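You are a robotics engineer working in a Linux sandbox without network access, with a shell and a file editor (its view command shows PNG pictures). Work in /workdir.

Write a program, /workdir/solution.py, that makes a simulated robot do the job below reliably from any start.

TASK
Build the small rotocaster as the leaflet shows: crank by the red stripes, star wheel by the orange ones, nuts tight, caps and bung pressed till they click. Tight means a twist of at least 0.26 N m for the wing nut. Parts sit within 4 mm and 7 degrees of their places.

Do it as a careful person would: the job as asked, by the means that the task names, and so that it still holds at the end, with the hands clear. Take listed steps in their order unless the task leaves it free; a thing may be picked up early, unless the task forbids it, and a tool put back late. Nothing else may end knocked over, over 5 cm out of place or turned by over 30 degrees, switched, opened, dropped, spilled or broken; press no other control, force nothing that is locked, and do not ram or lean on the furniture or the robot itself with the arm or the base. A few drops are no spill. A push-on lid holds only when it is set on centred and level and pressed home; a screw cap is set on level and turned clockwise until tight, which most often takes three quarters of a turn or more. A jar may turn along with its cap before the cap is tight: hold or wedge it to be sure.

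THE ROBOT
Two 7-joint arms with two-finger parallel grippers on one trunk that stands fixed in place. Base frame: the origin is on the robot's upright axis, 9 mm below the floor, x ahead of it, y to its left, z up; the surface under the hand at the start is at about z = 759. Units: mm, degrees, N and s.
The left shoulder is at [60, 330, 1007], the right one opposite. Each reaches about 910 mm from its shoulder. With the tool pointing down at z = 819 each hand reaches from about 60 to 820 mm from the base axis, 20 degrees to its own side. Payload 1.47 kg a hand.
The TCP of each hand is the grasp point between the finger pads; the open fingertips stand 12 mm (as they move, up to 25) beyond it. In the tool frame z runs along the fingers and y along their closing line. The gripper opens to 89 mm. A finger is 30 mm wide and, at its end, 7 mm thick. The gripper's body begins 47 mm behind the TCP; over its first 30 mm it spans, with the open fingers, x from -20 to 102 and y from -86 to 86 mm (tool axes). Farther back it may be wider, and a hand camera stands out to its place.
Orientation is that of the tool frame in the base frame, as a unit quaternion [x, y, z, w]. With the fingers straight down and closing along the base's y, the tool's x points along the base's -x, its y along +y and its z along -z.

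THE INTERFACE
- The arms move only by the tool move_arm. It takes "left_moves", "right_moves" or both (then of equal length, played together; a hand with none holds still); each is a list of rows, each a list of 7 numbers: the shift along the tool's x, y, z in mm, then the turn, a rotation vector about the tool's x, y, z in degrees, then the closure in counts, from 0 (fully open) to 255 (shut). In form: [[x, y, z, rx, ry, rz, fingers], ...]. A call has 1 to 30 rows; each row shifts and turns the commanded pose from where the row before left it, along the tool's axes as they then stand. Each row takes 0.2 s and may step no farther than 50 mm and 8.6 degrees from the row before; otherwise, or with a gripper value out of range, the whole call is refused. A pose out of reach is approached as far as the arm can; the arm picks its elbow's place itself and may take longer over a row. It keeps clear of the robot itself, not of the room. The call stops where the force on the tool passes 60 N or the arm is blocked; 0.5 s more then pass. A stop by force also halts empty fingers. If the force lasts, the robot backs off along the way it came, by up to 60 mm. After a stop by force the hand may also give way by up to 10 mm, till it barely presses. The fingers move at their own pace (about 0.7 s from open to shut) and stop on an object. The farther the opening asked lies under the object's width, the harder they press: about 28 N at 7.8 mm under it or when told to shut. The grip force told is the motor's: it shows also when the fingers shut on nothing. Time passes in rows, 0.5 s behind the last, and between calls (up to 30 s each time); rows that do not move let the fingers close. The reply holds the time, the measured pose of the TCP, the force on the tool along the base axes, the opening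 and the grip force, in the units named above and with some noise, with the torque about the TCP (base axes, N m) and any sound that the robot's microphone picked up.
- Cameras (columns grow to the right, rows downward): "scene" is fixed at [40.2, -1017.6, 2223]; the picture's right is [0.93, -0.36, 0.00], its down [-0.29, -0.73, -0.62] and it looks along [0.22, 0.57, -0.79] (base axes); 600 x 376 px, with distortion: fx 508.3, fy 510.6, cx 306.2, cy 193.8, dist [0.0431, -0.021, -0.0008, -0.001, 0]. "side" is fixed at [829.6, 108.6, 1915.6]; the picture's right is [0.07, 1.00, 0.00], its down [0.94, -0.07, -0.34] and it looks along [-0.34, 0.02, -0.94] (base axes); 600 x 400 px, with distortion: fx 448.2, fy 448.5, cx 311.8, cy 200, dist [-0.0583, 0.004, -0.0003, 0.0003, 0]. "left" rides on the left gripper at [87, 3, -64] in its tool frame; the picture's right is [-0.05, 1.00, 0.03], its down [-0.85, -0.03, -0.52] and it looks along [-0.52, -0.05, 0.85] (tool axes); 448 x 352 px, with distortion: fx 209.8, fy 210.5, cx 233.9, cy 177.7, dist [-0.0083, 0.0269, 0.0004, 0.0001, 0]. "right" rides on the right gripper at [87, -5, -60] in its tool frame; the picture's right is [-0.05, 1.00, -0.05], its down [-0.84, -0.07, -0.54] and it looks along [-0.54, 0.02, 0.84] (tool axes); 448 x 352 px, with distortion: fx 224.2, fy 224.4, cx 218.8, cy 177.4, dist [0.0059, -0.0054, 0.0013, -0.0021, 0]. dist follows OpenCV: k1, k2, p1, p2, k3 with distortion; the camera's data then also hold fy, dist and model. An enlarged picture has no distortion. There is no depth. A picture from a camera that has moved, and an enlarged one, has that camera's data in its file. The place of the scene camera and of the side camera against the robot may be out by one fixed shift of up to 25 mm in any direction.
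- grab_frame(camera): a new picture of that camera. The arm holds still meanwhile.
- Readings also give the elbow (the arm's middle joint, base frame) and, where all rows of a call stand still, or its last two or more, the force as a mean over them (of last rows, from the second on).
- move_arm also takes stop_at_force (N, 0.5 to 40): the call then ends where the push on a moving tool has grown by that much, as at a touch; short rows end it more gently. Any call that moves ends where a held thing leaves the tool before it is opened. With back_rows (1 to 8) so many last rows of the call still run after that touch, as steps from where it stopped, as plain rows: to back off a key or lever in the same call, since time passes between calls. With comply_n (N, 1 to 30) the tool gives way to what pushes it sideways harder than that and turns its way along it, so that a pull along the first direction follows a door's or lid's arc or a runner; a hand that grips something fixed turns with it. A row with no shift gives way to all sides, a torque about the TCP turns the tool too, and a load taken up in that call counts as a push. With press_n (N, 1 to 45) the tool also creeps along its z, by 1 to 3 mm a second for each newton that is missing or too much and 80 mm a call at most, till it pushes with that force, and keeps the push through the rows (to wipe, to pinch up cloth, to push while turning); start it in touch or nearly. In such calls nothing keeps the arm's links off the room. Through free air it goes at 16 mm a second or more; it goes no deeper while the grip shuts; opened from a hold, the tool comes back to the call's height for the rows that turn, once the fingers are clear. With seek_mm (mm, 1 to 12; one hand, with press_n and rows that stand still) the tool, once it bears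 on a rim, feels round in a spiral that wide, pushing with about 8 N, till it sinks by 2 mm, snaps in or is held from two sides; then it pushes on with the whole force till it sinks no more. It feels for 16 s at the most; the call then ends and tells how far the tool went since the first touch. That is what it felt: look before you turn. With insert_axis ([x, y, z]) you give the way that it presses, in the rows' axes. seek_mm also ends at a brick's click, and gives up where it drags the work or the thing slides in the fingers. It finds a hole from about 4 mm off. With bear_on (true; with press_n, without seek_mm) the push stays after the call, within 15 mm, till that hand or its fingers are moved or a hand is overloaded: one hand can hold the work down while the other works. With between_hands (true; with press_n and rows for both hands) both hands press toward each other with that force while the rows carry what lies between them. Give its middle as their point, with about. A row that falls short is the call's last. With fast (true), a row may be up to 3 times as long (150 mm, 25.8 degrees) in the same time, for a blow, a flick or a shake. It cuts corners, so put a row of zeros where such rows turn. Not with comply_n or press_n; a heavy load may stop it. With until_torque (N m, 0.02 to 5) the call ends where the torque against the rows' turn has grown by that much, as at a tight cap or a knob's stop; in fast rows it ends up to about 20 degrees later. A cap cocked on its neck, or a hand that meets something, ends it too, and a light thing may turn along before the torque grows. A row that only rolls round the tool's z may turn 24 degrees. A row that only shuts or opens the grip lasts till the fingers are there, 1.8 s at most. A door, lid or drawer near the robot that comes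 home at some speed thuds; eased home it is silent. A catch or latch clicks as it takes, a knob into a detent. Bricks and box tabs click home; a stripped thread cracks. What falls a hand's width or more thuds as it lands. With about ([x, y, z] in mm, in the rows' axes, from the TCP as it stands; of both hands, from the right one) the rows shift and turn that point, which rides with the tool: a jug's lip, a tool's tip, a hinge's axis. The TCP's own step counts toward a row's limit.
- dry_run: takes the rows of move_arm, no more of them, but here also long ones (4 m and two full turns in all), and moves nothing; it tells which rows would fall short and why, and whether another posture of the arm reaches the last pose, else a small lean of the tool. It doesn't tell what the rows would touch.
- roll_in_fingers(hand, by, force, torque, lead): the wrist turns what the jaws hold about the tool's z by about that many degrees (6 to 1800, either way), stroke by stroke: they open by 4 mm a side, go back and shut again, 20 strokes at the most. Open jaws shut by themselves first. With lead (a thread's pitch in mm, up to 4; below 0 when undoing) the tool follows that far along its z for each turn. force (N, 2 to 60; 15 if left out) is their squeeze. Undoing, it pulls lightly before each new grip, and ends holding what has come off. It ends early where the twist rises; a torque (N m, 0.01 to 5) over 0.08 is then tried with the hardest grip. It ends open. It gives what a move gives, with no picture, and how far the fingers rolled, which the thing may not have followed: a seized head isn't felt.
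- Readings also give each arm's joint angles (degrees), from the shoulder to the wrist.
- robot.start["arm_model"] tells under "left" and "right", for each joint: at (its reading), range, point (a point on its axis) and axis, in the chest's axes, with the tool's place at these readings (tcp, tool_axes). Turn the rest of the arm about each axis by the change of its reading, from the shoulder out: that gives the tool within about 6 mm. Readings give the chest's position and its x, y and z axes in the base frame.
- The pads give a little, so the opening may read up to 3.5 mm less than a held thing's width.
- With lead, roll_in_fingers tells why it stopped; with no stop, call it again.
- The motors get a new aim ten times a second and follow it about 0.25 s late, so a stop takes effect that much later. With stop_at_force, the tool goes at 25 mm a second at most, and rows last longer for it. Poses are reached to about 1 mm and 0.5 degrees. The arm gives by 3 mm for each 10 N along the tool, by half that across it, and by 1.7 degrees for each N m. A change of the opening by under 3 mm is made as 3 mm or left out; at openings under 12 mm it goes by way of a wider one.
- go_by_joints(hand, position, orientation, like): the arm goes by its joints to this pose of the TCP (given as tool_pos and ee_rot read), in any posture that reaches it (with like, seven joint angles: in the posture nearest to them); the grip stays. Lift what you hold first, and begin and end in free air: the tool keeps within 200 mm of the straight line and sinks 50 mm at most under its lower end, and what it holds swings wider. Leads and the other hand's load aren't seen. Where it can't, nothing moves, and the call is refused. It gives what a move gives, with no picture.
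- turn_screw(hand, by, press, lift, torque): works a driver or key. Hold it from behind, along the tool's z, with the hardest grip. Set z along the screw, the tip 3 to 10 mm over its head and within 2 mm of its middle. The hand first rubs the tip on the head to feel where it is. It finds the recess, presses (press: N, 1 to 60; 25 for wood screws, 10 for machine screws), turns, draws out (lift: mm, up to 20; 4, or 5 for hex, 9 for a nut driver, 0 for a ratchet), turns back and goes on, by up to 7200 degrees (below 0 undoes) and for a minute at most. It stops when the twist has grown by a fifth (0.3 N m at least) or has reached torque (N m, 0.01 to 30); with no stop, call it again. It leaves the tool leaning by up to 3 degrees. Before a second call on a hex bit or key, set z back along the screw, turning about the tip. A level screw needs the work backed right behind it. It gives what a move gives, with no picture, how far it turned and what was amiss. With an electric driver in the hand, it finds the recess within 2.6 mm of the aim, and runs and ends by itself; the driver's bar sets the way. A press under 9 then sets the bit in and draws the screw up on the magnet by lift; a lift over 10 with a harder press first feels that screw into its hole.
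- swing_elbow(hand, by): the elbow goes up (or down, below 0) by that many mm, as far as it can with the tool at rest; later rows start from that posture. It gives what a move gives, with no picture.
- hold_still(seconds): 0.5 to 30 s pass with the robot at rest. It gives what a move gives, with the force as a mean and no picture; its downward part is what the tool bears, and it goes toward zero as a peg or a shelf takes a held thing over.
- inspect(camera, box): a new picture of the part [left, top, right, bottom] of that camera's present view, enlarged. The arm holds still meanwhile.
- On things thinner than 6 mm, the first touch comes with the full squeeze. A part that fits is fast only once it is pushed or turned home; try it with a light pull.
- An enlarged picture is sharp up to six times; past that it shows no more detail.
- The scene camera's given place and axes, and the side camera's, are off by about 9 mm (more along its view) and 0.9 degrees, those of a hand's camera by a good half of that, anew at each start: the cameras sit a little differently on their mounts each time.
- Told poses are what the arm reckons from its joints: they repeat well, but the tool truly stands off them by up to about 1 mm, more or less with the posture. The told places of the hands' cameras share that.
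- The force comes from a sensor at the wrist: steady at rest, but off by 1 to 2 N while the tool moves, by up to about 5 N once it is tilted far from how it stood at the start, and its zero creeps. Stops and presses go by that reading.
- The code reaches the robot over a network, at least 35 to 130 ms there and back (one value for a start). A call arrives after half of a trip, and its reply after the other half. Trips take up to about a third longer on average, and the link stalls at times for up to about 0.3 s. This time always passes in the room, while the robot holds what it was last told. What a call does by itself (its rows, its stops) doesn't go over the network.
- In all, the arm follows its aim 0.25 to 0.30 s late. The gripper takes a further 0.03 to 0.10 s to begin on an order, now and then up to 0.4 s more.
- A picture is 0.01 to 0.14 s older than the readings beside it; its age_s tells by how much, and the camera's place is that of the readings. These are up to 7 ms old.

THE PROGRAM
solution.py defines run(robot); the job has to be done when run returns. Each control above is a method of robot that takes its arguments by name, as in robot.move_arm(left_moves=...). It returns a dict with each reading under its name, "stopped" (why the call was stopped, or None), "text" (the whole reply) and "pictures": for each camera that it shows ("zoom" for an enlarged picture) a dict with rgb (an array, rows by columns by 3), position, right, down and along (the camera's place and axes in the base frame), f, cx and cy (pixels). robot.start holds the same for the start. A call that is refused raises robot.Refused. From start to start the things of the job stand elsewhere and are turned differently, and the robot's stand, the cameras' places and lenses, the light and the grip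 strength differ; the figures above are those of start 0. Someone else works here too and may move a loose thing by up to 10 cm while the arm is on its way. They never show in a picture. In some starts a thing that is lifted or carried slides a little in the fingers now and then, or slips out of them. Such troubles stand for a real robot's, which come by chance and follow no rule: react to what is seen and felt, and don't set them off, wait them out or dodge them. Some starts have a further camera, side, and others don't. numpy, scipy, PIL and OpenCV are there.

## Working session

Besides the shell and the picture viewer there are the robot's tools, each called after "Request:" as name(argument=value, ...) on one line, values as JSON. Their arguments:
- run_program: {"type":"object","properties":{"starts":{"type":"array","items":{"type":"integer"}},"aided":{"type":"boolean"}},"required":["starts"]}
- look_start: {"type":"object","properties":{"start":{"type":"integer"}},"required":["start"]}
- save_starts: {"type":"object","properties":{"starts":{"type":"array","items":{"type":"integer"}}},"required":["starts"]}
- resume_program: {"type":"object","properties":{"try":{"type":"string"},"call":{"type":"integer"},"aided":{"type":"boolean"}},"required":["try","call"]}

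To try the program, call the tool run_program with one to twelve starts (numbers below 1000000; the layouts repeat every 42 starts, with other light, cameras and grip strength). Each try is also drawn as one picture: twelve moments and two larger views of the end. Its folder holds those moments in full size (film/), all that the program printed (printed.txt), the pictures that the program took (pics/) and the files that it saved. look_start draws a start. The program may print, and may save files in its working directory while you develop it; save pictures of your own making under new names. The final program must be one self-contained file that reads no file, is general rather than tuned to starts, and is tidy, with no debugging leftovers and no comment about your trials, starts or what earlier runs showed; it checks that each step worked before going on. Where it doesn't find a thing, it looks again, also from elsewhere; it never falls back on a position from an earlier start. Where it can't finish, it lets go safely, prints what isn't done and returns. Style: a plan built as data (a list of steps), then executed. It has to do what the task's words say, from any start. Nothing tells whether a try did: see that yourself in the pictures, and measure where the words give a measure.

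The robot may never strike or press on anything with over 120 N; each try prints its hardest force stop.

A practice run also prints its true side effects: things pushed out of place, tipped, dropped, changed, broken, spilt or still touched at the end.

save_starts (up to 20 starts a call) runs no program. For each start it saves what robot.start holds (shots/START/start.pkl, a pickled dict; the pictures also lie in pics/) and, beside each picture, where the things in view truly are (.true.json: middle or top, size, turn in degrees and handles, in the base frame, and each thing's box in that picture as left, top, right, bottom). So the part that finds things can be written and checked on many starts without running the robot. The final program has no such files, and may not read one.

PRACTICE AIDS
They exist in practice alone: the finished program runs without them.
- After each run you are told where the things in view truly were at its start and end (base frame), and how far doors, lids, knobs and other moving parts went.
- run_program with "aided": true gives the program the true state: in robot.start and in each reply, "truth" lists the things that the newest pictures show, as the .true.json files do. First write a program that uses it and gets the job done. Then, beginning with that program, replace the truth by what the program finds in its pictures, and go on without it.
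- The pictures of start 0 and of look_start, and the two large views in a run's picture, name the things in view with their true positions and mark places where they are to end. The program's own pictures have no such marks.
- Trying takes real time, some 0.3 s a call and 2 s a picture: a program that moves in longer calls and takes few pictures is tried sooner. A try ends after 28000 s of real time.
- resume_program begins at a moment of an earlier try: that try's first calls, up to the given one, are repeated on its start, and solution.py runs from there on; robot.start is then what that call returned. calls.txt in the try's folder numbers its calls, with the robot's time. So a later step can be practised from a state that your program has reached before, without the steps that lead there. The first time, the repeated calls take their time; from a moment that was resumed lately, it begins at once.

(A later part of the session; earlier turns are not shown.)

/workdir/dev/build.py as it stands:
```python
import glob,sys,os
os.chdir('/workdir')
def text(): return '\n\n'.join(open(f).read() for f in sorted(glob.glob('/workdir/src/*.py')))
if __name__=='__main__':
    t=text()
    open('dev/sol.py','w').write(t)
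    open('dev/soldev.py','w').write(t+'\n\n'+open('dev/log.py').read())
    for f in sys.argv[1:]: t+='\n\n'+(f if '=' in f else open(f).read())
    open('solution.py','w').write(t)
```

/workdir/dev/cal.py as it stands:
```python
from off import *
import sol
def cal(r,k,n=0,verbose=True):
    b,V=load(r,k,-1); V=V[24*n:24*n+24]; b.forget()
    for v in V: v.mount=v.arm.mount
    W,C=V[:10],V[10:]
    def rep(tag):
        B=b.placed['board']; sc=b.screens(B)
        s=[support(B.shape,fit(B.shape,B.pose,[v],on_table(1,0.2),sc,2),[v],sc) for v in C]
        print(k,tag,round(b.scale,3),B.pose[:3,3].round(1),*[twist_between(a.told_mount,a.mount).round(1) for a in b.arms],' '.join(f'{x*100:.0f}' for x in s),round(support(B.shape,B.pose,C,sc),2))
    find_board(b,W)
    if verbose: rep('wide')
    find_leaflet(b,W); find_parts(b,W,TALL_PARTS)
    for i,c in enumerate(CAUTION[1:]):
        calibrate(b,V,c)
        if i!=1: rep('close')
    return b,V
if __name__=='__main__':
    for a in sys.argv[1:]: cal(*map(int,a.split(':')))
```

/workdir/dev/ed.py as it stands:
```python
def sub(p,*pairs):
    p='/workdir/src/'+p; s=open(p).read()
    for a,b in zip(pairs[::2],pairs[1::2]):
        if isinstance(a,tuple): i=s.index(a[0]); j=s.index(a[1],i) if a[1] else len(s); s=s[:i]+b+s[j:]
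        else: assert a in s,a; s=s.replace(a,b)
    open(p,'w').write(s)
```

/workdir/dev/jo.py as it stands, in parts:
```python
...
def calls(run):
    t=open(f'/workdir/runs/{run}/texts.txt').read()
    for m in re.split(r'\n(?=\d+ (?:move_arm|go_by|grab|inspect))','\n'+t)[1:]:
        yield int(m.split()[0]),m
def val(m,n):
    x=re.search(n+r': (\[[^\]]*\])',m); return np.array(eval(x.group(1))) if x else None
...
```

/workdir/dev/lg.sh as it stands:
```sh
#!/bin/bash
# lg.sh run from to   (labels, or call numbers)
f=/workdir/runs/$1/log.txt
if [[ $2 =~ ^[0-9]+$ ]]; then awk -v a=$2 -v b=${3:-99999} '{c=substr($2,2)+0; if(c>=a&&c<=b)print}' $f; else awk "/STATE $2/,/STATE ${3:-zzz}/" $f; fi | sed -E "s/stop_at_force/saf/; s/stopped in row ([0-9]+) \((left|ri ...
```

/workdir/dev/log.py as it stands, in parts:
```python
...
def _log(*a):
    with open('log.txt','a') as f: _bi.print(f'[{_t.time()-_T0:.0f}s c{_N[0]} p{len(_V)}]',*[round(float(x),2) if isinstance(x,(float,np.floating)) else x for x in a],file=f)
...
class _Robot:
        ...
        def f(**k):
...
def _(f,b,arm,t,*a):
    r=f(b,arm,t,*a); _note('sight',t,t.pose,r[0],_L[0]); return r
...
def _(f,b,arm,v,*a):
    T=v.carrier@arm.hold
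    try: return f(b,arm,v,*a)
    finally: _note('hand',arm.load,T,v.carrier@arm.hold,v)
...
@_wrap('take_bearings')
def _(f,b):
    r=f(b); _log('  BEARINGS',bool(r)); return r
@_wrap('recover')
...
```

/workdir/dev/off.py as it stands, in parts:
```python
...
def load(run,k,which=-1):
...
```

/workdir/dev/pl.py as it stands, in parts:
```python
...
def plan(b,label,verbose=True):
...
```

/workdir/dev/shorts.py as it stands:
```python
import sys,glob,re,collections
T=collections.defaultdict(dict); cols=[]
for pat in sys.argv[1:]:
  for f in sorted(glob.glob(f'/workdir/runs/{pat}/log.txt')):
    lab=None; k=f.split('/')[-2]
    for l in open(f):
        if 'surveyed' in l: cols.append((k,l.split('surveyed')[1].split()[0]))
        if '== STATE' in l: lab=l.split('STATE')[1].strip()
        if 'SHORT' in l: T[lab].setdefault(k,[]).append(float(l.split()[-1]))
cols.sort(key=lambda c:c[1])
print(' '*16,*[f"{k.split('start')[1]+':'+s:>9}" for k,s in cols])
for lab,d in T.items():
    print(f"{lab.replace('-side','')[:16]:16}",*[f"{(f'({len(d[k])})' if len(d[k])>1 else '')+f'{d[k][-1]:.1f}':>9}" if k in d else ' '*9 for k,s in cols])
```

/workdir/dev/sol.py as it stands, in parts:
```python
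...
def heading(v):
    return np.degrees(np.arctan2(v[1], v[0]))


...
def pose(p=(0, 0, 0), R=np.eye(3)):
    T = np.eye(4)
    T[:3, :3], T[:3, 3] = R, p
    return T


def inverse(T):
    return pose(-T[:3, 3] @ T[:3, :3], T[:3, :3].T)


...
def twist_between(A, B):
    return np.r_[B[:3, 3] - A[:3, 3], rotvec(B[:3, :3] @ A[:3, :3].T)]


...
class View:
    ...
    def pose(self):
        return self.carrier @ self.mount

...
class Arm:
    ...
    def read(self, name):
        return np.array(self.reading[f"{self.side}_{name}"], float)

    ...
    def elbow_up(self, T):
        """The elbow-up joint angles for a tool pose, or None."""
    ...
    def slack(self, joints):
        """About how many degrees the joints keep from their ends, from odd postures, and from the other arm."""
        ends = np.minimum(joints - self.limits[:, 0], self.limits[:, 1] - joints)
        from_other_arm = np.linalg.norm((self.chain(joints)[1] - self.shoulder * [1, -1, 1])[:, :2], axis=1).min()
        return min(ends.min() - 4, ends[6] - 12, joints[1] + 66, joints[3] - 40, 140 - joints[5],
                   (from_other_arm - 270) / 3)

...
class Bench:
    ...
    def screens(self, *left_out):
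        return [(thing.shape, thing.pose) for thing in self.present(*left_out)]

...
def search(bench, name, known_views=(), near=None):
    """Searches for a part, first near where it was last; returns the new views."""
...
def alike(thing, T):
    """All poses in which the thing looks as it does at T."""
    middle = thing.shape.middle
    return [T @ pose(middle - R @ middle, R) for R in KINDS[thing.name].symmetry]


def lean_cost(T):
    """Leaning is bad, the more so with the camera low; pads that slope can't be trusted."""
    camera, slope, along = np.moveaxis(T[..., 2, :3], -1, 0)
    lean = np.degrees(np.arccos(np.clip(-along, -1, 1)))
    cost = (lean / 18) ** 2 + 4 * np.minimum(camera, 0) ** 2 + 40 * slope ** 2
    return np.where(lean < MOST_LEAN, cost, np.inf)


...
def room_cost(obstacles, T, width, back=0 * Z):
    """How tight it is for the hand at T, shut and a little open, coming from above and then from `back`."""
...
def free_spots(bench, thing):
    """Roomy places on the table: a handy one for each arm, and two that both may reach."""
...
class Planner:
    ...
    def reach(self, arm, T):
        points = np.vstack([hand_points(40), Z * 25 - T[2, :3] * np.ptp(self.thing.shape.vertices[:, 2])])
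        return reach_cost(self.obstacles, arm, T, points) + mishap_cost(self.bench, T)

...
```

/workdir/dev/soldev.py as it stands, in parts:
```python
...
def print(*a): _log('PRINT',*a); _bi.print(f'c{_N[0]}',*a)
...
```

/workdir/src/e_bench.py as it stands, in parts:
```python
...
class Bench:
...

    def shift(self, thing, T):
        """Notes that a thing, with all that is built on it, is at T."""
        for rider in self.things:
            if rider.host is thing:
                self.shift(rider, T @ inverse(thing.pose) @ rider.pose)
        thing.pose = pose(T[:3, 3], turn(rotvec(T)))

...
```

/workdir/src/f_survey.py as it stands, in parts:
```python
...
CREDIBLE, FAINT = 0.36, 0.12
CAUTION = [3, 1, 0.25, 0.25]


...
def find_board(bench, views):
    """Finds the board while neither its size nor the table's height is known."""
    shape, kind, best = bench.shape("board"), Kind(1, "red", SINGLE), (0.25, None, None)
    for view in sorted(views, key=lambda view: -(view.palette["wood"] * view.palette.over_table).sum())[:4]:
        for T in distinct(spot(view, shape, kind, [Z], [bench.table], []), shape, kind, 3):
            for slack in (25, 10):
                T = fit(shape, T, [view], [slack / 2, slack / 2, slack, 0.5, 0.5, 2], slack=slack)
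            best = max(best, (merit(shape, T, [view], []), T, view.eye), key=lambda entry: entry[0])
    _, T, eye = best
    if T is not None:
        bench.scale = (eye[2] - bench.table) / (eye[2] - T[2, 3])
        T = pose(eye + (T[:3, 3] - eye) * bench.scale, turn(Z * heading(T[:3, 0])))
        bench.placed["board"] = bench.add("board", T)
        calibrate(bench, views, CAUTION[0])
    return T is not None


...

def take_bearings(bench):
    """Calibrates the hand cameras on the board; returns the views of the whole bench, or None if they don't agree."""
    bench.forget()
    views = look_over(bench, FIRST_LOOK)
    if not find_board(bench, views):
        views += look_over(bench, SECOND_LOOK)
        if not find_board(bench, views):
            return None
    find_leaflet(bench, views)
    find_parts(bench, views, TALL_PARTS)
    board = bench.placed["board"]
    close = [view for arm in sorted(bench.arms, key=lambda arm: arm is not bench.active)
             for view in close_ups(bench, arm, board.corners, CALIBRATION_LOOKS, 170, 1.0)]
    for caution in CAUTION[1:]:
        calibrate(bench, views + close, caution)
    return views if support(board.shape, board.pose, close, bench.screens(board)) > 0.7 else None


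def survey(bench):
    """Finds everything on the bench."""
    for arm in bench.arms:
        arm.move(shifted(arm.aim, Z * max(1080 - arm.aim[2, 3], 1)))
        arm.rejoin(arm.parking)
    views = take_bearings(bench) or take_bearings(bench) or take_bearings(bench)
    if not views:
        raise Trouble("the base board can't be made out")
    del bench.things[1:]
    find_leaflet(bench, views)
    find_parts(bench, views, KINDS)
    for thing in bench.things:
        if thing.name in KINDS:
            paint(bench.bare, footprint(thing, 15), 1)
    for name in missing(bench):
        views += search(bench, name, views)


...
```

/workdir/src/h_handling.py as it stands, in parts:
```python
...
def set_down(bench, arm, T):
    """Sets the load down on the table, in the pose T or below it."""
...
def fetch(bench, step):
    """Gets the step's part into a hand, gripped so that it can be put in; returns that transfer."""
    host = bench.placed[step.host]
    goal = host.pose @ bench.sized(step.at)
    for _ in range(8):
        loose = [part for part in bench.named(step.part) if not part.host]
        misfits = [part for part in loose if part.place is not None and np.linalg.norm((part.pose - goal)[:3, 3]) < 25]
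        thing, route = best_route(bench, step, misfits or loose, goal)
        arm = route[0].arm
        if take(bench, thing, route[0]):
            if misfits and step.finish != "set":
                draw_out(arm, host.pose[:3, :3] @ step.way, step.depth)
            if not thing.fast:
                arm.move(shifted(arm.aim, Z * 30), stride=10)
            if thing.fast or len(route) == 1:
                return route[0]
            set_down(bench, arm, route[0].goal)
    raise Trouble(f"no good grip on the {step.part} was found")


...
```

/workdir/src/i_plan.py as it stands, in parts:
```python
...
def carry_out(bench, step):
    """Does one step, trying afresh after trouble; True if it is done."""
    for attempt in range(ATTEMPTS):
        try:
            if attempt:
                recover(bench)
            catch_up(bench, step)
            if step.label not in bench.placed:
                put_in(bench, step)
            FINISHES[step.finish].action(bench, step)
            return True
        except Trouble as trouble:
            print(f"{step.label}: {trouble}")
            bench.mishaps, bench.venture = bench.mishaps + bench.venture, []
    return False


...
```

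```bash
cd /workdir/dev && cat > e.py <<'EOF'
from ed import sub
sub('f_survey.py',
'CAUTION = [3, 1, 0.25, 0.25]\n','',
'CAUTION[0]','caution=3',
'in CAUTION[1:]:','in (1, 0.25):',
'def take_bearings(bench):','def take_bearings(bench, least_support):',
'bench.screens(board)) > 0.7 else None','bench.screens(board)) > least_support else None',
'take_bearings(bench) or take_bearings(bench) or take_bearings(bench)','take_bearings(bench, 0.7) or take_bearings(bench, 0.55) or take_bearings(bench, 0.35)')
EOF
python3 e.py; sed -i 's/^def _(f,b):\n    r=f(b); _log(.  BEARINGS/X/' log.py; python3 - <<'EOF'
s=open('/workdir/dev/log.py').read()
s=s.replace("def _(f,b):\n    r=f(b); _log('  BEARINGS',bool(r))","def _(f,b,k):\n    r=f(b,k); _log('  BEARINGS',bool(r),b.scale,b.placed['board'].pose[:3,3] if b.placed else '',*[twist_between(a.told_mount,a.mount).round(1) for a in b.arms])")
open('/workdir/dev/log.py','w').write(s)
EOF
sed -i 's/enumerate(CAUTION\[1:\])/enumerate((1,.25))/; s/if i!=1: rep/rep/' cal.py
cd .. && python3 dev/build.py dev/log.py "_LIMIT=12000" && dev/lg.sh 027_start3 540 610 | grep -v go_b | cut -c1-170 | head -70
```

```text
[c541 p101] r {saf: 2.5} TOUCH [348.7 -143.1 772.3] F [-.2 -.1 .4] M [.01 -.05 .01] g 36.4
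[c544 p101] take blue cap right 2.22 [0, 0] w 35.95 [350. -145. 751.]
[c547 p102] sight blue cap [.7 -.2 -.] [-. . -.1] sup .91
[c551 p102] set_down [357. -152. 757.]
[c553 p103] hand blue cap [-.9 .2 .5] [. 1.4 -.] sup .89
[c556 p103] r {saf: 2.5} TOUCH [348.5 -142.8 772.] F [-.3 -.1 .7] M [.01 -.04 .01] g 36.4
[c559 p103] take blue cap right 2.22 [0, 0] w 35.95 [350. -144. 751.]
[c562 p104] sight blue cap [.5 -.2 -.] [. -. .] sup .92
[c566 p104] set_down [357. -152. 757.]
[c568 p105] hand blue cap [-.5 .2 .5] [.1 1.4 -.] sup .92
[c571 p105] r {saf: 2.5} TOUCH [348.3 -143.2 772.2] F [-.4 .2 .3] M [-.04 -.07 .02] g 36.4
[c574 p105] take blue cap right 2.22 [0, 0] w 35.95 [350. -145. 751.]
[c577 p106] sight blue cap [.9 -.1 .] [. -. -.3] sup .92
[c581 p106] set_down [357. -152. 757.]
[c583 p107] hand blue cap [-.9 .2 .5] [. 1.3 -.] sup .92
[c586 p107] r {saf: 2.5} TOUCH [348.4 -144. 772.1] F [-.2 -.4 .3] M [.04 -.03 .02] g 36.4
[c589 p107] take blue cap right 2.22 [0, 0] w 35.95 [350. -146. 751.]
[c592 p108] sight blue cap [.7 .2 -.] [. -. .2] sup .91
[c598 p108] set_down [357. -152. 757.]
[c600 p109] hand blue cap [-1. .2 .4] [. 1.2 -.] sup .92
[c603 p109] r {saf: 2.5} TOUCH [348.7 -143.8 771.4] F [-.3 . .7] M [-.01 -.05 .01] g 36.4
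[c606 p109] PRINT plain-side frame cap: no good grip on the blue cap was found
[c608 p109] (state)
[c608 p109] take blue cap right 2.22 [0, 0] w 35.95 [351. -145. 751.]
```

```bash
cd /workdir && cat src/g_planning.py
```

```text
# ---------------------------------------------------------------------------
# Choosing the arm and the grip
# ---------------------------------------------------------------------------

# A point between the pads, the closing line, the width there, how far the fingertips may go past
# the point, and how much worse this grip is than the best.
Grip = collections.namedtuple("Grip", "point axis width deepest cost", defaults=(0,))
CAP_GRIPS = [Grip((0, 0, 11), X, 38.6, 8), Grip((0, 0, 14), Y, 14.2, 5.5, 1)]
MOULD_GRIPS = [Grip((0, 0, 16), Y, 53.8, 11), Grip((0, 0, 16), X, 69.8, 11, 1)]
GRIPS = {
    "peg": [Grip((0, 0, 38), Y, 14, 14)],
    "rest": [Grip((0, 0, 102), Y, 36, 20), Grip((0, 0, 100), X, 80, 20, 4)],
    "upright": [Grip((0, 0, 125), Y, 15, 20), Grip((0, 0, 134), X, 28, 8, 2)],
    "outer frame": [grip for a, b in itertools.product((1, -1), repeat=2) for grip in (
        Grip((106.5 * a, 38 * b, 17), X, 14.2, 14), Grip((36 * a, 78.1 * b, 8), Y, 14, 5.5, 3))],
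    "inner frame": [Grip((x, y, 17), Y, 12.1, 14) for x in (-27, 27) for y in (-52.15, 52.15)],
    "blue cap": CAP_GRIPS, "black cap": CAP_GRIPS,
    "crank": [Grip((35, -52, 0), Y, 17.8, 5.5), Grip((7.8, 0, 0), X, 15.6, 5.5, 2)],
    "star wheel": [Grip((0, 0, 17), X, 42.4, 36), Grip((0, 0, 13), Y, 14, 14, 1)],
    "lower mould": MOULD_GRIPS, "upper mould": MOULD_GRIPS,
    "batten": [Grip((0, 0, 5.5), Y, 32, 3.5), Grip((28, 0, 5.5), Y, 32, 3.5, 3)],
    "wing nut": [Grip((0, 0, 16), Y, 3.2, 3.5)],
    "bung": [Grip((0, 0, 18), Y, 18, 8)],
}
DEPTHS, SIDE_SHIFTS = (36, 20, 14, 11, 8, 5.5, 3.5, 1.5), (0, -6, 6, -11, 11)
MOST_LEAN, MOST_COST, RELAY_COST = 62, 45, 15
HOP = 6  # how far over the table a part may be let go when the fingers touch down first

# hold is the part's pose in the tool frame; start and goal are its poses before and after.
Transfer = collections.namedtuple("Transfer", "cost arm hold width start goal")
# The level stretch that a part comes in by, from its goal, and whether the tool must stand on its axis.
Arrival = collections.namedtuple("Arrival", "back coaxial", defaults=(0 * Z, False))


def alike(thing, T):
    """All poses in which the thing looks as it does at T."""
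    middle = thing.shape.middle
    return [T @ pose(middle - R @ middle, R) for R in KINDS[thing.name].symmetry]


def lean_cost(T):
    """Leaning is bad, the more so with the camera low; pads that slope can't be trusted."""
    camera, slope, along = np.moveaxis(T[..., 2, :3], -1, 0)
    lean = np.degrees(np.arccos(np.clip(-along, -1, 1)))
    cost = (lean / 18) ** 2 + 4 * np.minimum(camera, 0) ** 2 + 40 * slope ** 2
    return np.where(lean < MOST_LEAN, cost, np.inf)


def reach_cost(obstacles, arm, T, points):
    """How awkward it is for the arm to come down to T from where these points of the tool clear everything."""
    slack = np.inf
    for P in (T, shifted(T, Z * max(obstacles.rise(arm, T, points), 50))):
        joints = arm.posture(P)
        if joints is None:
            return np.inf
        slack = min(slack, arm.slack(joints))
    return np.inf if obstacles.under_forearm(arm, T) else 0.2 * max(20 - slack, 0) + 3 * max(5 - slack, 0)


def room_cost(obstacles, T, width, back=0 * Z):
    """How tight it is for the hand at T, shut and a little open, coming from above and then from `back`."""
    room = obstacles.clearance(T, width)
    for offset in (0 * Z, back + 12 * Z, back + 35 * Z, back + 80 * Z) + (back,) * bool(back.any()):
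        if room > 1.2:
            room = min(room, obstacles.clearance(shifted(T, offset), min(width + 6, FULL_GAP)))
    return max(4 - room, 0) if room > 1.2 else np.inf


def mishap_cost(bench, T):
    """Tool poses at which things keep going wrong are shunned."""
    mishaps = sum((np.abs(twist_between(T, U)) < [20, 20, 20, 17, 17, 17]).all() for U in bench.mishaps)
    return min(2 * mishaps ** 2, 18)


def easiest(bench, poses, gap, *touched):
    """The arm, and that one of the tool poses, which it reaches best without touching other things."""
    obstacles, best = bench.obstacles(*touched), (np.inf, None, None)
    for T, arm in itertools.product(sorted(poses, key=lean_cost), bench.arms):
        cost = lean_cost(T) + mishap_cost(bench, T) + (arm is not bench.active)
        if cost < best[0]:
            cost += reach_cost(obstacles, arm, T, hand_points(0))
        if cost < best[0]:
            best = min(best, (cost + room_cost(obstacles, T, gap), arm, T), key=lambda entry: entry[0])
    if best[1] is None:
        raise Trouble("neither hand can get there")
    bench.venture = [best[2]]
    return best[1:]


def seats(bench, grip, R):
    """(cost, tool pose within the part) for each way to seat the pads at a grip; the best comes first."""
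    point, reach = np.array(grip.point) * bench.scale, tip_reach(grip.width * bench.scale)
    return sorted(((0.15 * abs(aside) + 3 * np.log(grip.deepest / depth + 1) - 2,
                    pose(point + R @ [aside, 0, depth * bench.scale - reach], R))
                   for depth in DEPTHS if depth <= grip.deepest for aside in SIDE_SHIFTS), key=lambda seat: seat[0])


def orientations(grip):
    """The ways in which the tool may point at a grip, as rotations within the part."""
    for side, tilt in itertools.product((1, -1), np.arange(0, 360, 7.5)):
        y, z = side * grip.axis, turn(grip.axis * tilt) @ -Z
        yield np.column_stack([np.cross(y, z), y, z])


def free_spots(bench, thing):
    """Roomy places on the table: a handy one for each arm, and two that both may reach."""
    free = np.uint8(bench.bare > 0.5)
    for other in bench.things:
        if other is not thing:
            paint(free, footprint(other), 0)
    room = cv2.distanceTransform(free, cv2.DIST_L2, 5) * CELL - 0.9 * thing.shape.radius
    points = cell_points(bench.table)
    stretch = [np.abs(np.linalg.norm((points - arm.shoulder)[..., :2], axis=-1) - 450) for arm in bench.arms]
    spots, taken = [], room < 5
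    for awkward in (np.maximum(*stretch),) * 2 + tuple(stretch):
        worth = np.minimum(room, 70) - np.maximum(awkward - 60, 0) / 3 - np.linalg.norm(points - thing.middle, axis=-1) / 30
        if not taken.all():
            spots.append(points[~taken][worth[~taken].argmax()])
            taken = taken | (np.linalg.norm(points - spots[-1], axis=-1) < 60)
    return spots


def lying(thing, spots, up):
    """Poses in which the thing can be set down at the spots with this axis up."""
    shape = thing.shape
    return [pose(spot - R @ shape.middle * [1, 1, 0] - Z * (shape.vertices @ R[2]).min(), R)
            for spot in spots for R in attitudes(up, KINDS[thing.name].symmetry, 45)]


def route_cost(route):
    return sum(transfer.cost + RELAY_COST for transfer in route) - RELAY_COST if route else np.inf


class Planner:
    """Finds ways to move one thing while all else stands still."""

    def __init__(self, bench, thing):
        self.bench, self.thing, self.obstacles, self.known = bench, thing, bench.obstacles(thing), {}
        self.itself = Obstacles([Thing(thing.name, thing.shape, np.eye(4))], -np.inf)

    def recall(self, function, *arguments):
        key = (function, *[np.int32(a * 100 + 1e6 + 0.3).tobytes() if isinstance(a, np.ndarray) else a for a in arguments])
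            self.known[key] = function(*arguments)

    def reach(self, arm, T):
        points = np.vstack([hand_points(40), Z * 25 - T[2, :3] * np.ptp(self.thing.shape.vertices[:, 2])])
        return reach_cost(self.obstacles, arm, T, points) + mishap_cost(self.bench, T)

    def best_end(self, arm, poses, grasp, seat, width, back, worst):
        """(cost, pose) for that one of the part's poses at which the arm holds it best."""
        best, leans = (np.inf, None), lean_cost(poses @ grasp)
        for i in np.argsort(leans.round(2), kind="stable"):
            cost = leans[i]
            if cost < worst:
                cost += max(self.recall(self.reach, arm, shifted(poses[i] @ grasp, back * k)) for k in (0, 1))
            if cost < worst:
                cost += self.recall(room_cost, self.obstacles, poses[i] @ seat, width, back)
            if cost < worst:
                best, worst = (cost, poses[i]), cost - 1 - (len(poses) > 8) * 2
        return best

    def transfer(self, starts, goals, arrival, worst, arms):
        """The best way to bring the thing with one grip from one of the starts to one of the goals, or None."""
        ends = [np.array([U for T in poses for U in alike(self.thing, T)]) for poses in (starts, goals)]
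        order, worst, best = np.argsort([len(poses) for poses in ends]), min(worst, MOST_COST), None
        options = [([lean_cost(poses @ pose(R=R)).min() for poses in ends] + [grip.cost], grip, R)
                   for grip in GRIPS[self.thing.name] for R in orientations(grip)]
        for least, grip, R in sorted(options, key=lambda option: sum(option[0])):
            width = grip.width * self.bench.scale
            ways = seats(self.bench, grip, R) if sum(least) < worst and width < FULL_GAP - 2 else []
            if arrival.coaxial:
                ways = [(cost, seat) for cost, seat in ways if np.abs(seat[:2, 2:]).max() < 0.01]
            for (seat_cost, seat), arm in itertools.product(ways, arms):
                costs, chosen = least + [seat_cost + 0.4 * (arm is not self.bench.active)], [None, None]
                if sum(costs) >= worst or self.recall(self.itself.clearance, seat, width + 3) < 1:
                    continue
                for i in order:
                    if sum(costs) < worst:
                        costs[i], chosen[i] = self.best_end(
                            arm, ends[i], ways[0][1], seat, width, arrival.back * i, worst - sum(costs) + costs[i])
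                if sum(costs) < worst:
                    worst, best = sum(costs) - 0.3, Transfer(sum(costs), arm, inverse(seat), width, *chosen)
        return best

    def route(self, goals, arrival, legs, worst=np.inf):
        """Up to so many transfers that bring the thing to a goal, by way of the table; [] if there are none."""
        kind, arms = KINDS[self.thing.name], self.bench.arms
        direct = self.transfer([self.thing.pose], goals, arrival, worst, arms)
        best, worst = ([direct], direct.cost) if direct else ([], worst)
        usual = any(T[2, :3] @ up > 0.95 for T in alike(self.thing, self.thing.pose) for up in kind.ups)
        for up, arm in itertools.product(kind.ups + kind.odd_ups * (legs > 2 and not usual), arms):
            if legs == 1 or worst < RELAY_COST + 3:
                break
            stops = lying(self.thing, self.recall(free_spots, self.bench, self.thing), up)
            last = stops and self.transfer(stops, goals, arrival, worst - RELAY_COST, [arm])
            if last:
                seat = inverse(last.hold)
                stops = [shifted(T, Z * HOP) for T in stops if self.best_end(
                    arm, np.array(alike(self.thing, T)), seat, seat, last.width, 0 * Z, last.cost + 3)[0] < np.inf]
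                first = stops and self.route(stops, Arrival(), legs - 1, worst - RELAY_COST - last.cost)
                if first:
                    best, worst = first + [last], route_cost(first + [last])
        return best
```

```bash
cd /workdir && dev/lg.sh 027_start3 "plain-side frame cap" "crank" | grep -E "take|set_down|PRINT|STATE" | uniq -c | awk '{$1="";print}' | cut -c1-120 | head -24; dev/lg.sh 027_start3 "plain-side frame cap" "crank" | grep -E "take|set_down|PRINT|STATE" | tail -8; cat dev/pl.py
```

```text
 [c474 p93] == STATE plain-side frame cap
 [c474 p93] take blue cap right 2.22 [0, 0] w 35.95 [583. -496. 751.]
 [c482 p94] set_down [357. -152. 757.]
 [c492 p95] take blue cap right 2.22 [0, 0] w 35.95 [351. -144. 751.]
 [c503 p96] set_down [357. -152. 757.]
 [c511 p97] take blue cap right 2.22 [0, 0] w 35.95 [351. -145. 751.]
 [c518 p98] set_down [357. -152. 757.]
 [c526 p99] take blue cap right 2.22 [0, 0] w 35.95 [351. -145. 751.]
 [c536 p100] set_down [357. -152. 757.]
 [c544 p101] take blue cap right 2.22 [0, 0] w 35.95 [350. -145. 751.]
 [c551 p102] set_down [357. -152. 757.]
 [c559 p103] take blue cap right 2.22 [0, 0] w 35.95 [350. -144. 751.]
 [c566 p104] set_down [357. -152. 757.]
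 [c574 p105] take blue cap right 2.22 [0, 0] w 35.95 [350. -145. 751.]
 [c581 p106] set_down [357. -152. 757.]
 [c589 p107] take blue cap right 2.22 [0, 0] w 35.95 [350. -146. 751.]
 [c598 p108] set_down [357. -152. 757.]
 [c606 p109] PRINT plain-side frame cap: no good grip on the blue cap was found
 [c608 p109] take blue cap right 2.22 [0, 0] w 35.95 [351. -145. 751.]
 [c616 p110] set_down [357. -152. 757.]
 [c624 p111] take blue cap right 2.22 [0, 0] w 35.95 [351. -144. 751.]
 [c631 p112] set_down [357. -152. 757.]
 [c639 p113] take blue cap right 2.22 [0, 0] w 35.95 [350. -145. 751.]
 [c646 p114] set_down [357. -152. 757.]
[c711 p122] set_down [357. -152. 757.]
[c719 p123] take blue cap right 2.22 [0, 0] w 35.95 [351. -145. 751.]
[c729 p124] set_down [357. -152. 757.]
[c737 p125] PRINT plain-side frame cap: no good grip on the blue cap was found
[c739 p125] take blue cap right 4.22 [0, 0] w 35.95 [350. -144. 751.]
[c747 p126] set_down [447. -437. 757.]
[c756 p127] take blue cap left 30.59 [52, 37] w 35.95 [441. -431. 751.]
[c809 p134] == STATE crank
from off import *
import sol
def plan(b,label,verbose=True):
    step=[s for s in make_plan(*b.caps) if s.label==label][0]; t=time.time()
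    goal=b.placed[step.host].pose @ b.sized(step.at); parts=[p for p in b.named(step.part) if not p.host]; planners=[Planner(b,p) for p in parts]
    try: thing,route=best_route(b,step,parts,goal)
    except Trouble:
        thing,route=None,[]
        for p in parts: p.astray=False
    if not verbose: return route,thing
    print(label,'goal',goal[:3,3].round(),[p.thing.middle[:2].round() for p in planners],round(time.time()-t,1),*[f"{p.arm.side[0]}{p.cost:.0f}{[int(round(angle((T@inverse(p.hold))[:3,2],-Z))) for T in(p.start,p.goal)]}{p.goal[:2,3].round()}" for p in route])
    return planners
if __name__=='__main__':
  for r,k,l in[(26,6,"red-side upright's cap"),(26,8,"plain-side frame cap")]:
    b,V=load(r,k,l); P=plan(b,l); print('  spots',[s[:2] for s in free_spots(b,P[0].thing)])
```

```bash
cd /workdir/dev && cat > t.py <<'EOF'
from pl import *
b,V=load(27,3,608); l='plain-side frame cap'
P=plan(b,l)
route,thing=plan(b,l,False)
print(b.placed['board'].pose[:3,3],heading(b.placed['board'].pose[:3,0]))
for p in route: print(p.arm.side,p.cost,p.start[:3,3],heading(p.start[:3,0]),p.start[2,:3],p.goal[:3,3],heading(p.goal[:3,0]),p.goal[2,:3])
print(thing.pose)
print([s[:2] for s in free_spots(b,thing)])
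last=route[-1]; pl=P[0]; seat=inverse(last.hold)
for T in alike(thing,thing.pose)+[last.start]:
    G=T@seat; j=last.arm.elbow_up(G)
    print(lean_cost(G),pl.reach(last.arm,G),room_cost(pl.obstacles,G,last.width),j,None if j is None else last.arm.slack(j))
G=last.goal@seat
for a in b.arms:
    j=a.elbow_up(G); print(a.side,j,a.slack(j))
EOF
python3 t.py
```

```text
plain-side frame cap goal [467. 111. 877.] [array([ 351., -145.])] 5.8 r2[0, 0][ 357. -152.] l24[52, 37][467. 111.]
[459.08  39.3  744.1 ] -6.4244333120377535
right 2.2160718064355143 [ 357.08 -151.76  750.71] 44.99999999999999 [ 0. -1.  0.] [ 356.52 -151.52  756.71] 44.99999999999999 [ 0. -1.  0.]
left 24.49640904315671 [450.   225.78 750.71] 180.0 [0. 1. 0.] [466.8  110.61 876.9 ] -6.348053876276745 [-0.  0.  1.]
[[   0.71    0.     -0.71  357.08]
 [   0.71    0.      0.71 -151.76]
 [   0.     -1.      0.    750.71]
 [   0.      0.      0.      1.  ]]
[array([ 350., -145.]), array([ 350., -205.]), array([450., 235.]), array([ 440., -430.])]
inf inf inf [  62.92   83.61    4.78  106.6  -162.4   138.65   -1.84] 1.353596733307512
8.506944444444441 0.0 2.2049453022731313 [122.93  69.51 -66.95 139.69 -21.56 -48.32  80.36] 23.581846759183957
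8.506944444444441 1.803450586631948 2.2049453022731313 [ -20.05   21.52    8.82  135.49   61.26   57.68 -152.02] 10.982747066840261
left [  5.4    1.89   5.46 132.13  48.29  54.04  62.3 ] 44.86647996895442Traceback (most recent call last):
  File "/workdir/dev/t.py", line 15, in <module>
    j=a.elbow_up(G); print(a.side,j,a.slack(j))
                                    ~~~~~~~^^^
  File "/workdir/dev/soldev.py", line 909, in slack
    ends = np.minimum(joints - self.limits[:, 0], self.limits[:, 1] - joints)
                      ~~~~~~~^~~~~~~~~~~~~~~~~~~
TypeError: unsupported operand type(s) for -: 'NoneType' and 'float'
```

```bash
cd /workdir/dev && cat > e.py <<'EOF'
from ed import sub
sub('h_handling.py',
'            set_down(bench, arm, route[0].goal)\n','            set_down(bench, arm, route[0].goal)\n            bench.shun_venture()\n')
sub('i_plan.py','            bench.mishaps, bench.venture = bench.mishaps + bench.venture, []\n','            bench.shun_venture()\n')
sub('e_bench.py','    def shift(self, thing, T):','''    def shun_venture(self):
        """Makes the tool pose last aimed at less likely to be chosen again."""
        self.mishaps, self.venture = self.mishaps + self.venture, []

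    def shift(self, thing, T):''')
EOF
python3 e.py; cd ..; dev/lg.sh 027_start3 1070 1125 | grep -v go_b | cut -c1-170 | head -50; cat dev/show.py
```

```text
[c1071 p173] host inner frame [.3 -1.3 -.8] [-. . .2] sup .92
[c1071 p173] CHECK [-.3 .2 .6 -.4 .6 .]
[c1071 p173] == STATE second wing nut
[c1071 p173] take wing nut right 12.63 [0, 0] w 2.98 [289. -407. 754.]
[c1074 p174] sight wing nut [1.2 .7 -.] [. -. 8.] sup .91
[c1081 p174] PRINT second wing nut: the fingers missed the wing nut
[c1083 p174] (state)
[c1083 p174] take wing nut right 12.15 [0, 0] w 2.98 [290. -406. 754.]
[c1086 p175] sight wing nut [3.4 -1.5 -.] [-. . -.1] sup .45
[c1092 p176] r {} {right hand out of reach, approached as far as the arm can: row 2 (row 2: joint 5, 6 at its end (1 is at the shoulder); short by 22.0 mm and 8.0 degrees
[c1092 p176] PRINT second wing nut: the right arm was held up on its way
[c1093 p176] r {} {right hand out of reach, approached as far as the arm can: row 1 (row 1: joint 5, 6 at its end (1 is at the shoulder); short by 4.0 mm and .0 degrees)}
[c1094 p176] r {} {right hand out of reach, approached as far as the arm can: row 1 (row 1: joint 5, 6 at its end (1 is at the shoulder); short by 18.0 mm and .0 degrees)
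[c1094 p176] (state)
[c1094 p176] take wing nut right 14.09 [0, 0] w 2.98 [290. -406. 754.]
[c1096 p176] r {} {right hand out of reach, approached as far as the arm can: row 4 (row 4: joint 5, 6 at its end (1 is at the shoulder); short by 14.0 mm and 2.0 degrees
[c1097 p176] r {} {right hand out of reach, approached as far as the arm can: row 1 (row 1: joint 5, 6 at its end (1 is at the shoulder); short by 13.0 mm and 5.0 degrees
[c1104 p177] sight wing nut [5.2 2.4 -.] [-. -. -2.2] sup .47
[c1111 p178] r {} {right hand out of reach, approached as far as the arm can: row 2 (row 2: joint 5, 6 at its end (1 is at the shoulder); short by 22.0 mm and 8.0 degrees
[c1111 p178] PRINT second wing nut: the right arm was held up on its way
[c1112 p178] r {} {right hand out of reach, approached as far as the arm can: row 1 (row 1: joint 5, 6 at its end (1 is at the shoulder); short by 4.0 mm and .0 degrees)}
[c1113 p178] r {} {right hand out of reach, approached as far as the arm can: row 1 (row 1: joint 5, 6 at its end (1 is at the shoulder); short by 18.0 mm and .0 degrees)
[c1113 p178] (state)
[c1113 p178] take wing nut right 14.15 [0, 0] w 2.98 [290. -406. 754.]
[c1115 p178] r {} {right hand out of reach, approached as far as the arm can: row 4 (row 4: joint 5, 6 at its end (1 is at the shoulder); short by 13.0 mm and 2.0 degrees
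[c1116 p178] r {} {right hand out of reach, approached as far as the arm can: row 1 (row 1: joint 5, 6 at its end (1 is at the shoulder); short by 11.0 mm and 5.0 degrees
[c1124 p178] r {} {right hand out of reach, approached as far as the arm can: row 2 (row 2: joint 5, 7 at its end (1 is at the shoulder); short by 19.0 mm and 2.0 degrees
[c1125 p178] r {} {right hand out of reach, approached as far as the arm can: row 1 (row 1: joint 5, 7 at its end (1 is at the shoulder); short by 5.0 mm and 7.0 degrees)
from off import *
def show(run,idx,out='/tmp/s.png',k=1.5,cols=3,raw=False):
    D,S=data(f'/workdir/runs/{run}'); sc=S[-1]['scale']; sh={}; ims=[]
    def shape(n):
        if n not in sh: sh[n]=Shape(LEAFLET) if n=='leaflet' else Shape(SOLIDS[n],sc)
        return sh[n]
    for i in idx:
        d=D[i-1]; v=mkview(d); v.mount=d['cal']; last={}
        for n,T,U in d['fits']:
            if n in SOLIDS: last[n]=U
        items=[] if raw else [(shape(n),U) for n,U in last.items()]
        im=overlay(v,items,k*448/v.size[0]); cv2.putText(im,f'p{i}',(4,18),0,.6,(0,255,255),2); ims.append(im)
    h=max(i.shape[0] for i in ims); w=max(i.shape[1] for i in ims); cols=min(cols,len(ims)); rows=-(-len(ims)//cols)
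    M=np.zeros((rows*h,cols*w,3),np.uint8)
    for j,im in enumerate(ims): M[j//cols*h:j//cols*h+im.shape[0],j%cols*w:j%cols*w+im.shape[1]]=im
    cv2.imwrite(out,M)
if __name__=='__main__':
    a=sys.argv[2:]; o={}
    for x in [x for x in a if '=' in x]: o[x.split('=')[0]]=eval(x.split('=')[1])
    show(sys.argv[1],[int(x) for x in a if '=' not in x],**o)
```

```bash
cd /workdir/dev && python3 show.py 027_start3 174 175 k=1 && cat jo.py && python3 jo.py 027_start3 right 1072 1083 | cut -c1-170
```

```text
import sys,re,numpy as np
from scipy.spatial.transform import Rotation as Ro
sys.path.insert(0,'/workdir/dev')
from sol import yaw_of,pose,unit,angle,Z
yaw_and_lean=lambda T:(yaw_of(T),unit(np.cross(-Z,T[:3,2]))*angle(-Z,T[:3,2]))
np.set_printoptions(suppress=True,linewidth=200)
def calls(run):
    t=open(f'/workdir/runs/{run}/texts.txt').read()
    for m in re.split(r'\n(?=\d+ (?:move_arm|go_by|grab|inspect))','\n'+t)[1:]:
        yield int(m.split()[0]),m
def val(m,n):
    x=re.search(n+r': (\[[^\]]*\])',m); return np.array(eval(x.group(1))) if x else None
if __name__=='__main__':
  run,side,a,b=sys.argv[1:5]
  for c,m in calls(run):
    if int(a)<=c<=int(b) and m.split()[1] in('move_arm','go_by_joints'):
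        y,l=yaw_and_lean(pose(R=Ro.from_quat(val(m,side+'_ee_rot')).as_matrix())); like=val(m,"'like'")
        print(c,m.split()[1][:4],val(m,side+'_tool_pos').round().astype(int),round(y),l[:2].round().astype(int),'J',val(m,side+'_joint angles').round().astype(int),'' if like is None else like.round().astype(int))
1072 move [ 502   37 1010] -37 [0 0] J [35 19  6 85 -2 75 78] 
1073 go_b [ 289 -407  831] 61 [0 0] J [-18 -35  -1 172  -1  42 -79] [-19 -34   0 172   0  42 -80]
1075 move [ 290 -406  797] 53 [0 0] J [-18 -26   0 174   0  32 -71] 
1076 move [ 291 -406  796] 53 [0 0] J [-18 -26   0 174   0  32 -71] 
1077 move [ 291 -406  798] 53 [0 0] J [-18 -26   0 174   0  32 -71] 
1078 move [ 291 -406  798] 53 [0 0] J [-18 -26   0 174   0  32 -71] 
1079 move [ 290 -406  780] 53 [0 0] J [-18 -21   0 174   0  26 -71] 
1080 move [ 290 -406  780] 53 [0 0] J [-18 -21   0 174   0  26 -71] 
1081 move [ 290 -406  780] 53 [0 0] J [-18 -21   0 174   0  26 -71] 
1082 move [ 291 -407  801] 53 [0 0] J [-18 -27   0 174   0  33 -71] 
1083 move [ 291 -407  836] 53 [0 0] J [-18 -35   0 172   0  44 -71] 
```

View /tmp/s.png

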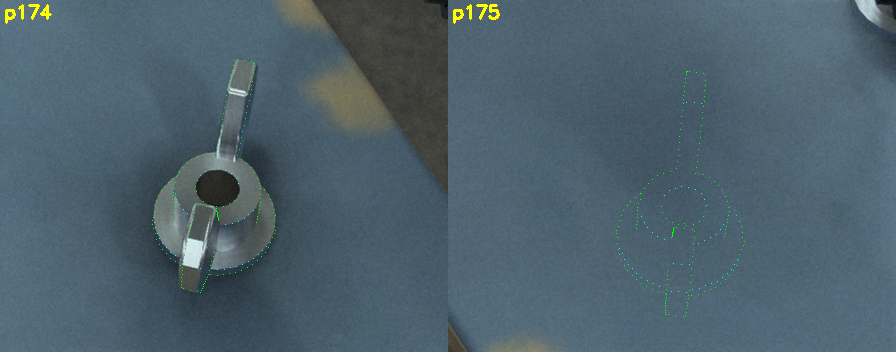

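```bash
cd /workdir/dev && python3 - <<'EOF'
from jo import *
for c,m in calls('027_start3'):
    if 1075<=c<=1081: print(c,val(m,'right_tool_pos'),val(m,'right_contact_force'),re.search(r'right_finger_gap: (\S+)',m).group(1))
EOF
cd ..; dev/lg.sh 027_start18 630 660 | grep -v go_b | cut -c1-150 | head -14; dev/lg.sh 027_start15 544 552 | grep -v go_b | cut -c1-150;  dev/lg.sh 027_start19 298 304 | grep -v go_b | cut -c1-150; cd dev; python3 shorts.py '027*' | tail -12 | cut -c1-200
```

```text
1075 [ 289.7 -406.1  796.6] [-0.9 -0.2  0. ] 23.2
1076 [ 290.6 -406.5  796.5] [-0.6 -0.2  0. ] 23.2
1077 [ 290.8 -406.5  797.6] [-0.9  0.2  0.1] 23.2
1078 [ 290.7 -406.5  797.5] [-0.9  0.2  0. ] 23.2
1079 [ 289.8 -406.2  780.1] [-1.  -0.2 -0.7] 23.2
1080 [ 289.9 -406.2  780.2] [-0.8 -0.3 -0.4] 0.0
1081 [ 289.9 -406.2  780.3] [-0.8 -0.1 -0.4] 22.9
[c631 p120] host inner frame [.5 .1 -.3] [. . -.] sup .86
[c631 p120] CHECK [-.1 .4 -.1 .2 -.2 -.4]
[c631 p120] == STATE upper mould
[c631 p120] take upper mould right .08 [0, 0] w 57.89 [440. -397. 761.]
[c636 p121] sight upper mould [2.9 -2.4 -.] [-. -. .6] sup .42
[c641 p123] examine upper mould .0 [439.6 -396.7 760.9] [-. . 1.]
[c641 p123] PRINT upper mould: the upper mould isnt where it was
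[c643 p123] (state)
[c651 p126] cand upper mould False (0.68, [518, -376, 749]) (0.41, [515, -388, 749]) (0.37, [520, -379, 749]) (0.35, [520, -377, 749])
[c651 p126] take upper mould right .2 [0, 0] w 57.89 [518. -376. 761.]
[c656 p126] r {} {right hand out of reach, approached as far as the arm can: row 6 (row 6: joint 6, 7 at its end (1 is at the shoulder); short by 9.0 
[c657 p126] r {} {right hand out of reach, approached as far as the arm can: row 1 (row 1: joint 6, 7 at its end (1 is at the shoulder); short by 8.0 
[c658 p126] r {} {right hand out of reach, approached as far as the arm can: row 1 (row 1: joint 6, 7 at its end (1 is at the shoulder); short by 8.0 
[c659 p126] r {} {right hand out of reach, approached as far as the arm can: row 1 (row 1: joint 6, 7 at its end (1 is at the shoulder); short by 8.0 
[c547 p103] hand blue cap [.7 -.8 -.3] [. 1.1 -.] sup .81
[c548 p104] sight outer frame [-2.3 -1.5 2.3] [-. -. -.] sup .56
[c548 p104] PRINT plain-side frame cap: the outer frame isnt where it was
[c550 p104] set_down [410. 150. 768.]
[c302 p70] hand blue cap [.3 -.3 .2] [-. .5 -.] sup .96
[c303 p71] sight upright [.6 1. .8] [.5 -. -.4] sup .49
[c303 p71] PRINT red-side uprights cap: the upright isnt where it was
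red upright's ca       0.3      -0.2      -0.3       0.9      -0.2       0.2      -0.4
plain upright's       -1.2                 0.7       0.8       0.3      -0.1      -1.0
orange frame cap       2.4                 0.4      -0.2       1.8       3.4       2.4
plain frame cap        0.9                 0.9       1.7       1.1       1.4       1.6
crank                 -5.5                -5.0      -0.8      -3.6      -3.2      -3.9
star wheel            -6.9                -4.8      -6.2      -5.4      -4.7      -2.9
lower mould           -0.0                -0.7       0.2      -0.2      -0.1      -0.1
upper mould            0.3                -0.5       1.1      -0.4       0.3          
batten                 0.3                -0.4       0.1       0.3      -0.2          
first wing nut         6.1                 6.8       4.7       5.3       6.6          
second wing nut                            6.7       5.6       5.0       6.9          
bung                                       4.8       6.7       5.1    (4)5.4          
```

```bash
cd /workdir/dev && python3 show.py 027_start15 104 k=1.3 "out='/tmp/a.png'" && python3 show.py 027_start19 71 k=1.3 "out='/tmp/b.png'" && python3 -c "
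import cv2,numpy as np
cv2.imwrite('/tmp/s.png',np.hstack([cv2.imread('/tmp/a.png'),cv2.imread('/tmp/b.png')]))"; cd ..; dev/lg.sh 027_start15 550 600 | grep -E "sight outer|PRINT|CHECK" ; dev/lg.sh 027_start19 303 380 | grep -E "sight upr|PRINT|CHECK"; dev/lg.sh 027_start19 bung | grep -E "hand|host|SHORT|CHECK|click|take" | cut -c1-140
```

```text
[c584 p111] sight outer frame [-1.9 -1.8 1.9] [. . .] sup .61
[c598 p114] CHECK [.2 .9 1.9 .3 .1 .5]
[c303 p71] sight upright [.6 1. .8] [.5 -. -.4] sup .49
[c303 p71] PRINT red-side uprights cap: the upright isnt where it was
[c336 p78] sight upright [-.3 1. .4] [.8 -. .6] sup .83
[c353 p81] CHECK [.1 .2 1.2 -1.9 .1 .2]
[c366 p82] CHECK [-1.7 -.2 .4 .7 -.9 -.2]
[c1055 p164] take bung right .69 [0, 0] w 18.17 [676. -335. 782.]
[c1066 p166] hand bung [-1.3 . -.] [-.5 -13.6 -.] sup .62
[c1071 p168] hand bung [.2 . -.1] [-.1 -.1 -.] sup .63
[c1071 p168] host upper mould [-.3 -.3 -.9] [-. .1 .] sup .9
[c1080 p168] SHORT 4.76
[c1083 p169] hand bung [1.4 -.1 -.5] [-. .7 -.] sup .76
[c1083 p169] host upper mould [.2 -.2 -.5] [-. .1 -.1] sup .88
[c1087 p170] host upper mould [.5 -.3 -.7] [-. .2 -.] sup .87
[c1087 p170] CHECK [1. -.8 5.7 2.1 2.2 -.]
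[c1105 p171] host upper mould [-.8 -. -.1] [. -. -.1] sup .61
[c1105 p171] CHECK [2.5 .1 .1 -1.8 -.1 -.]
```

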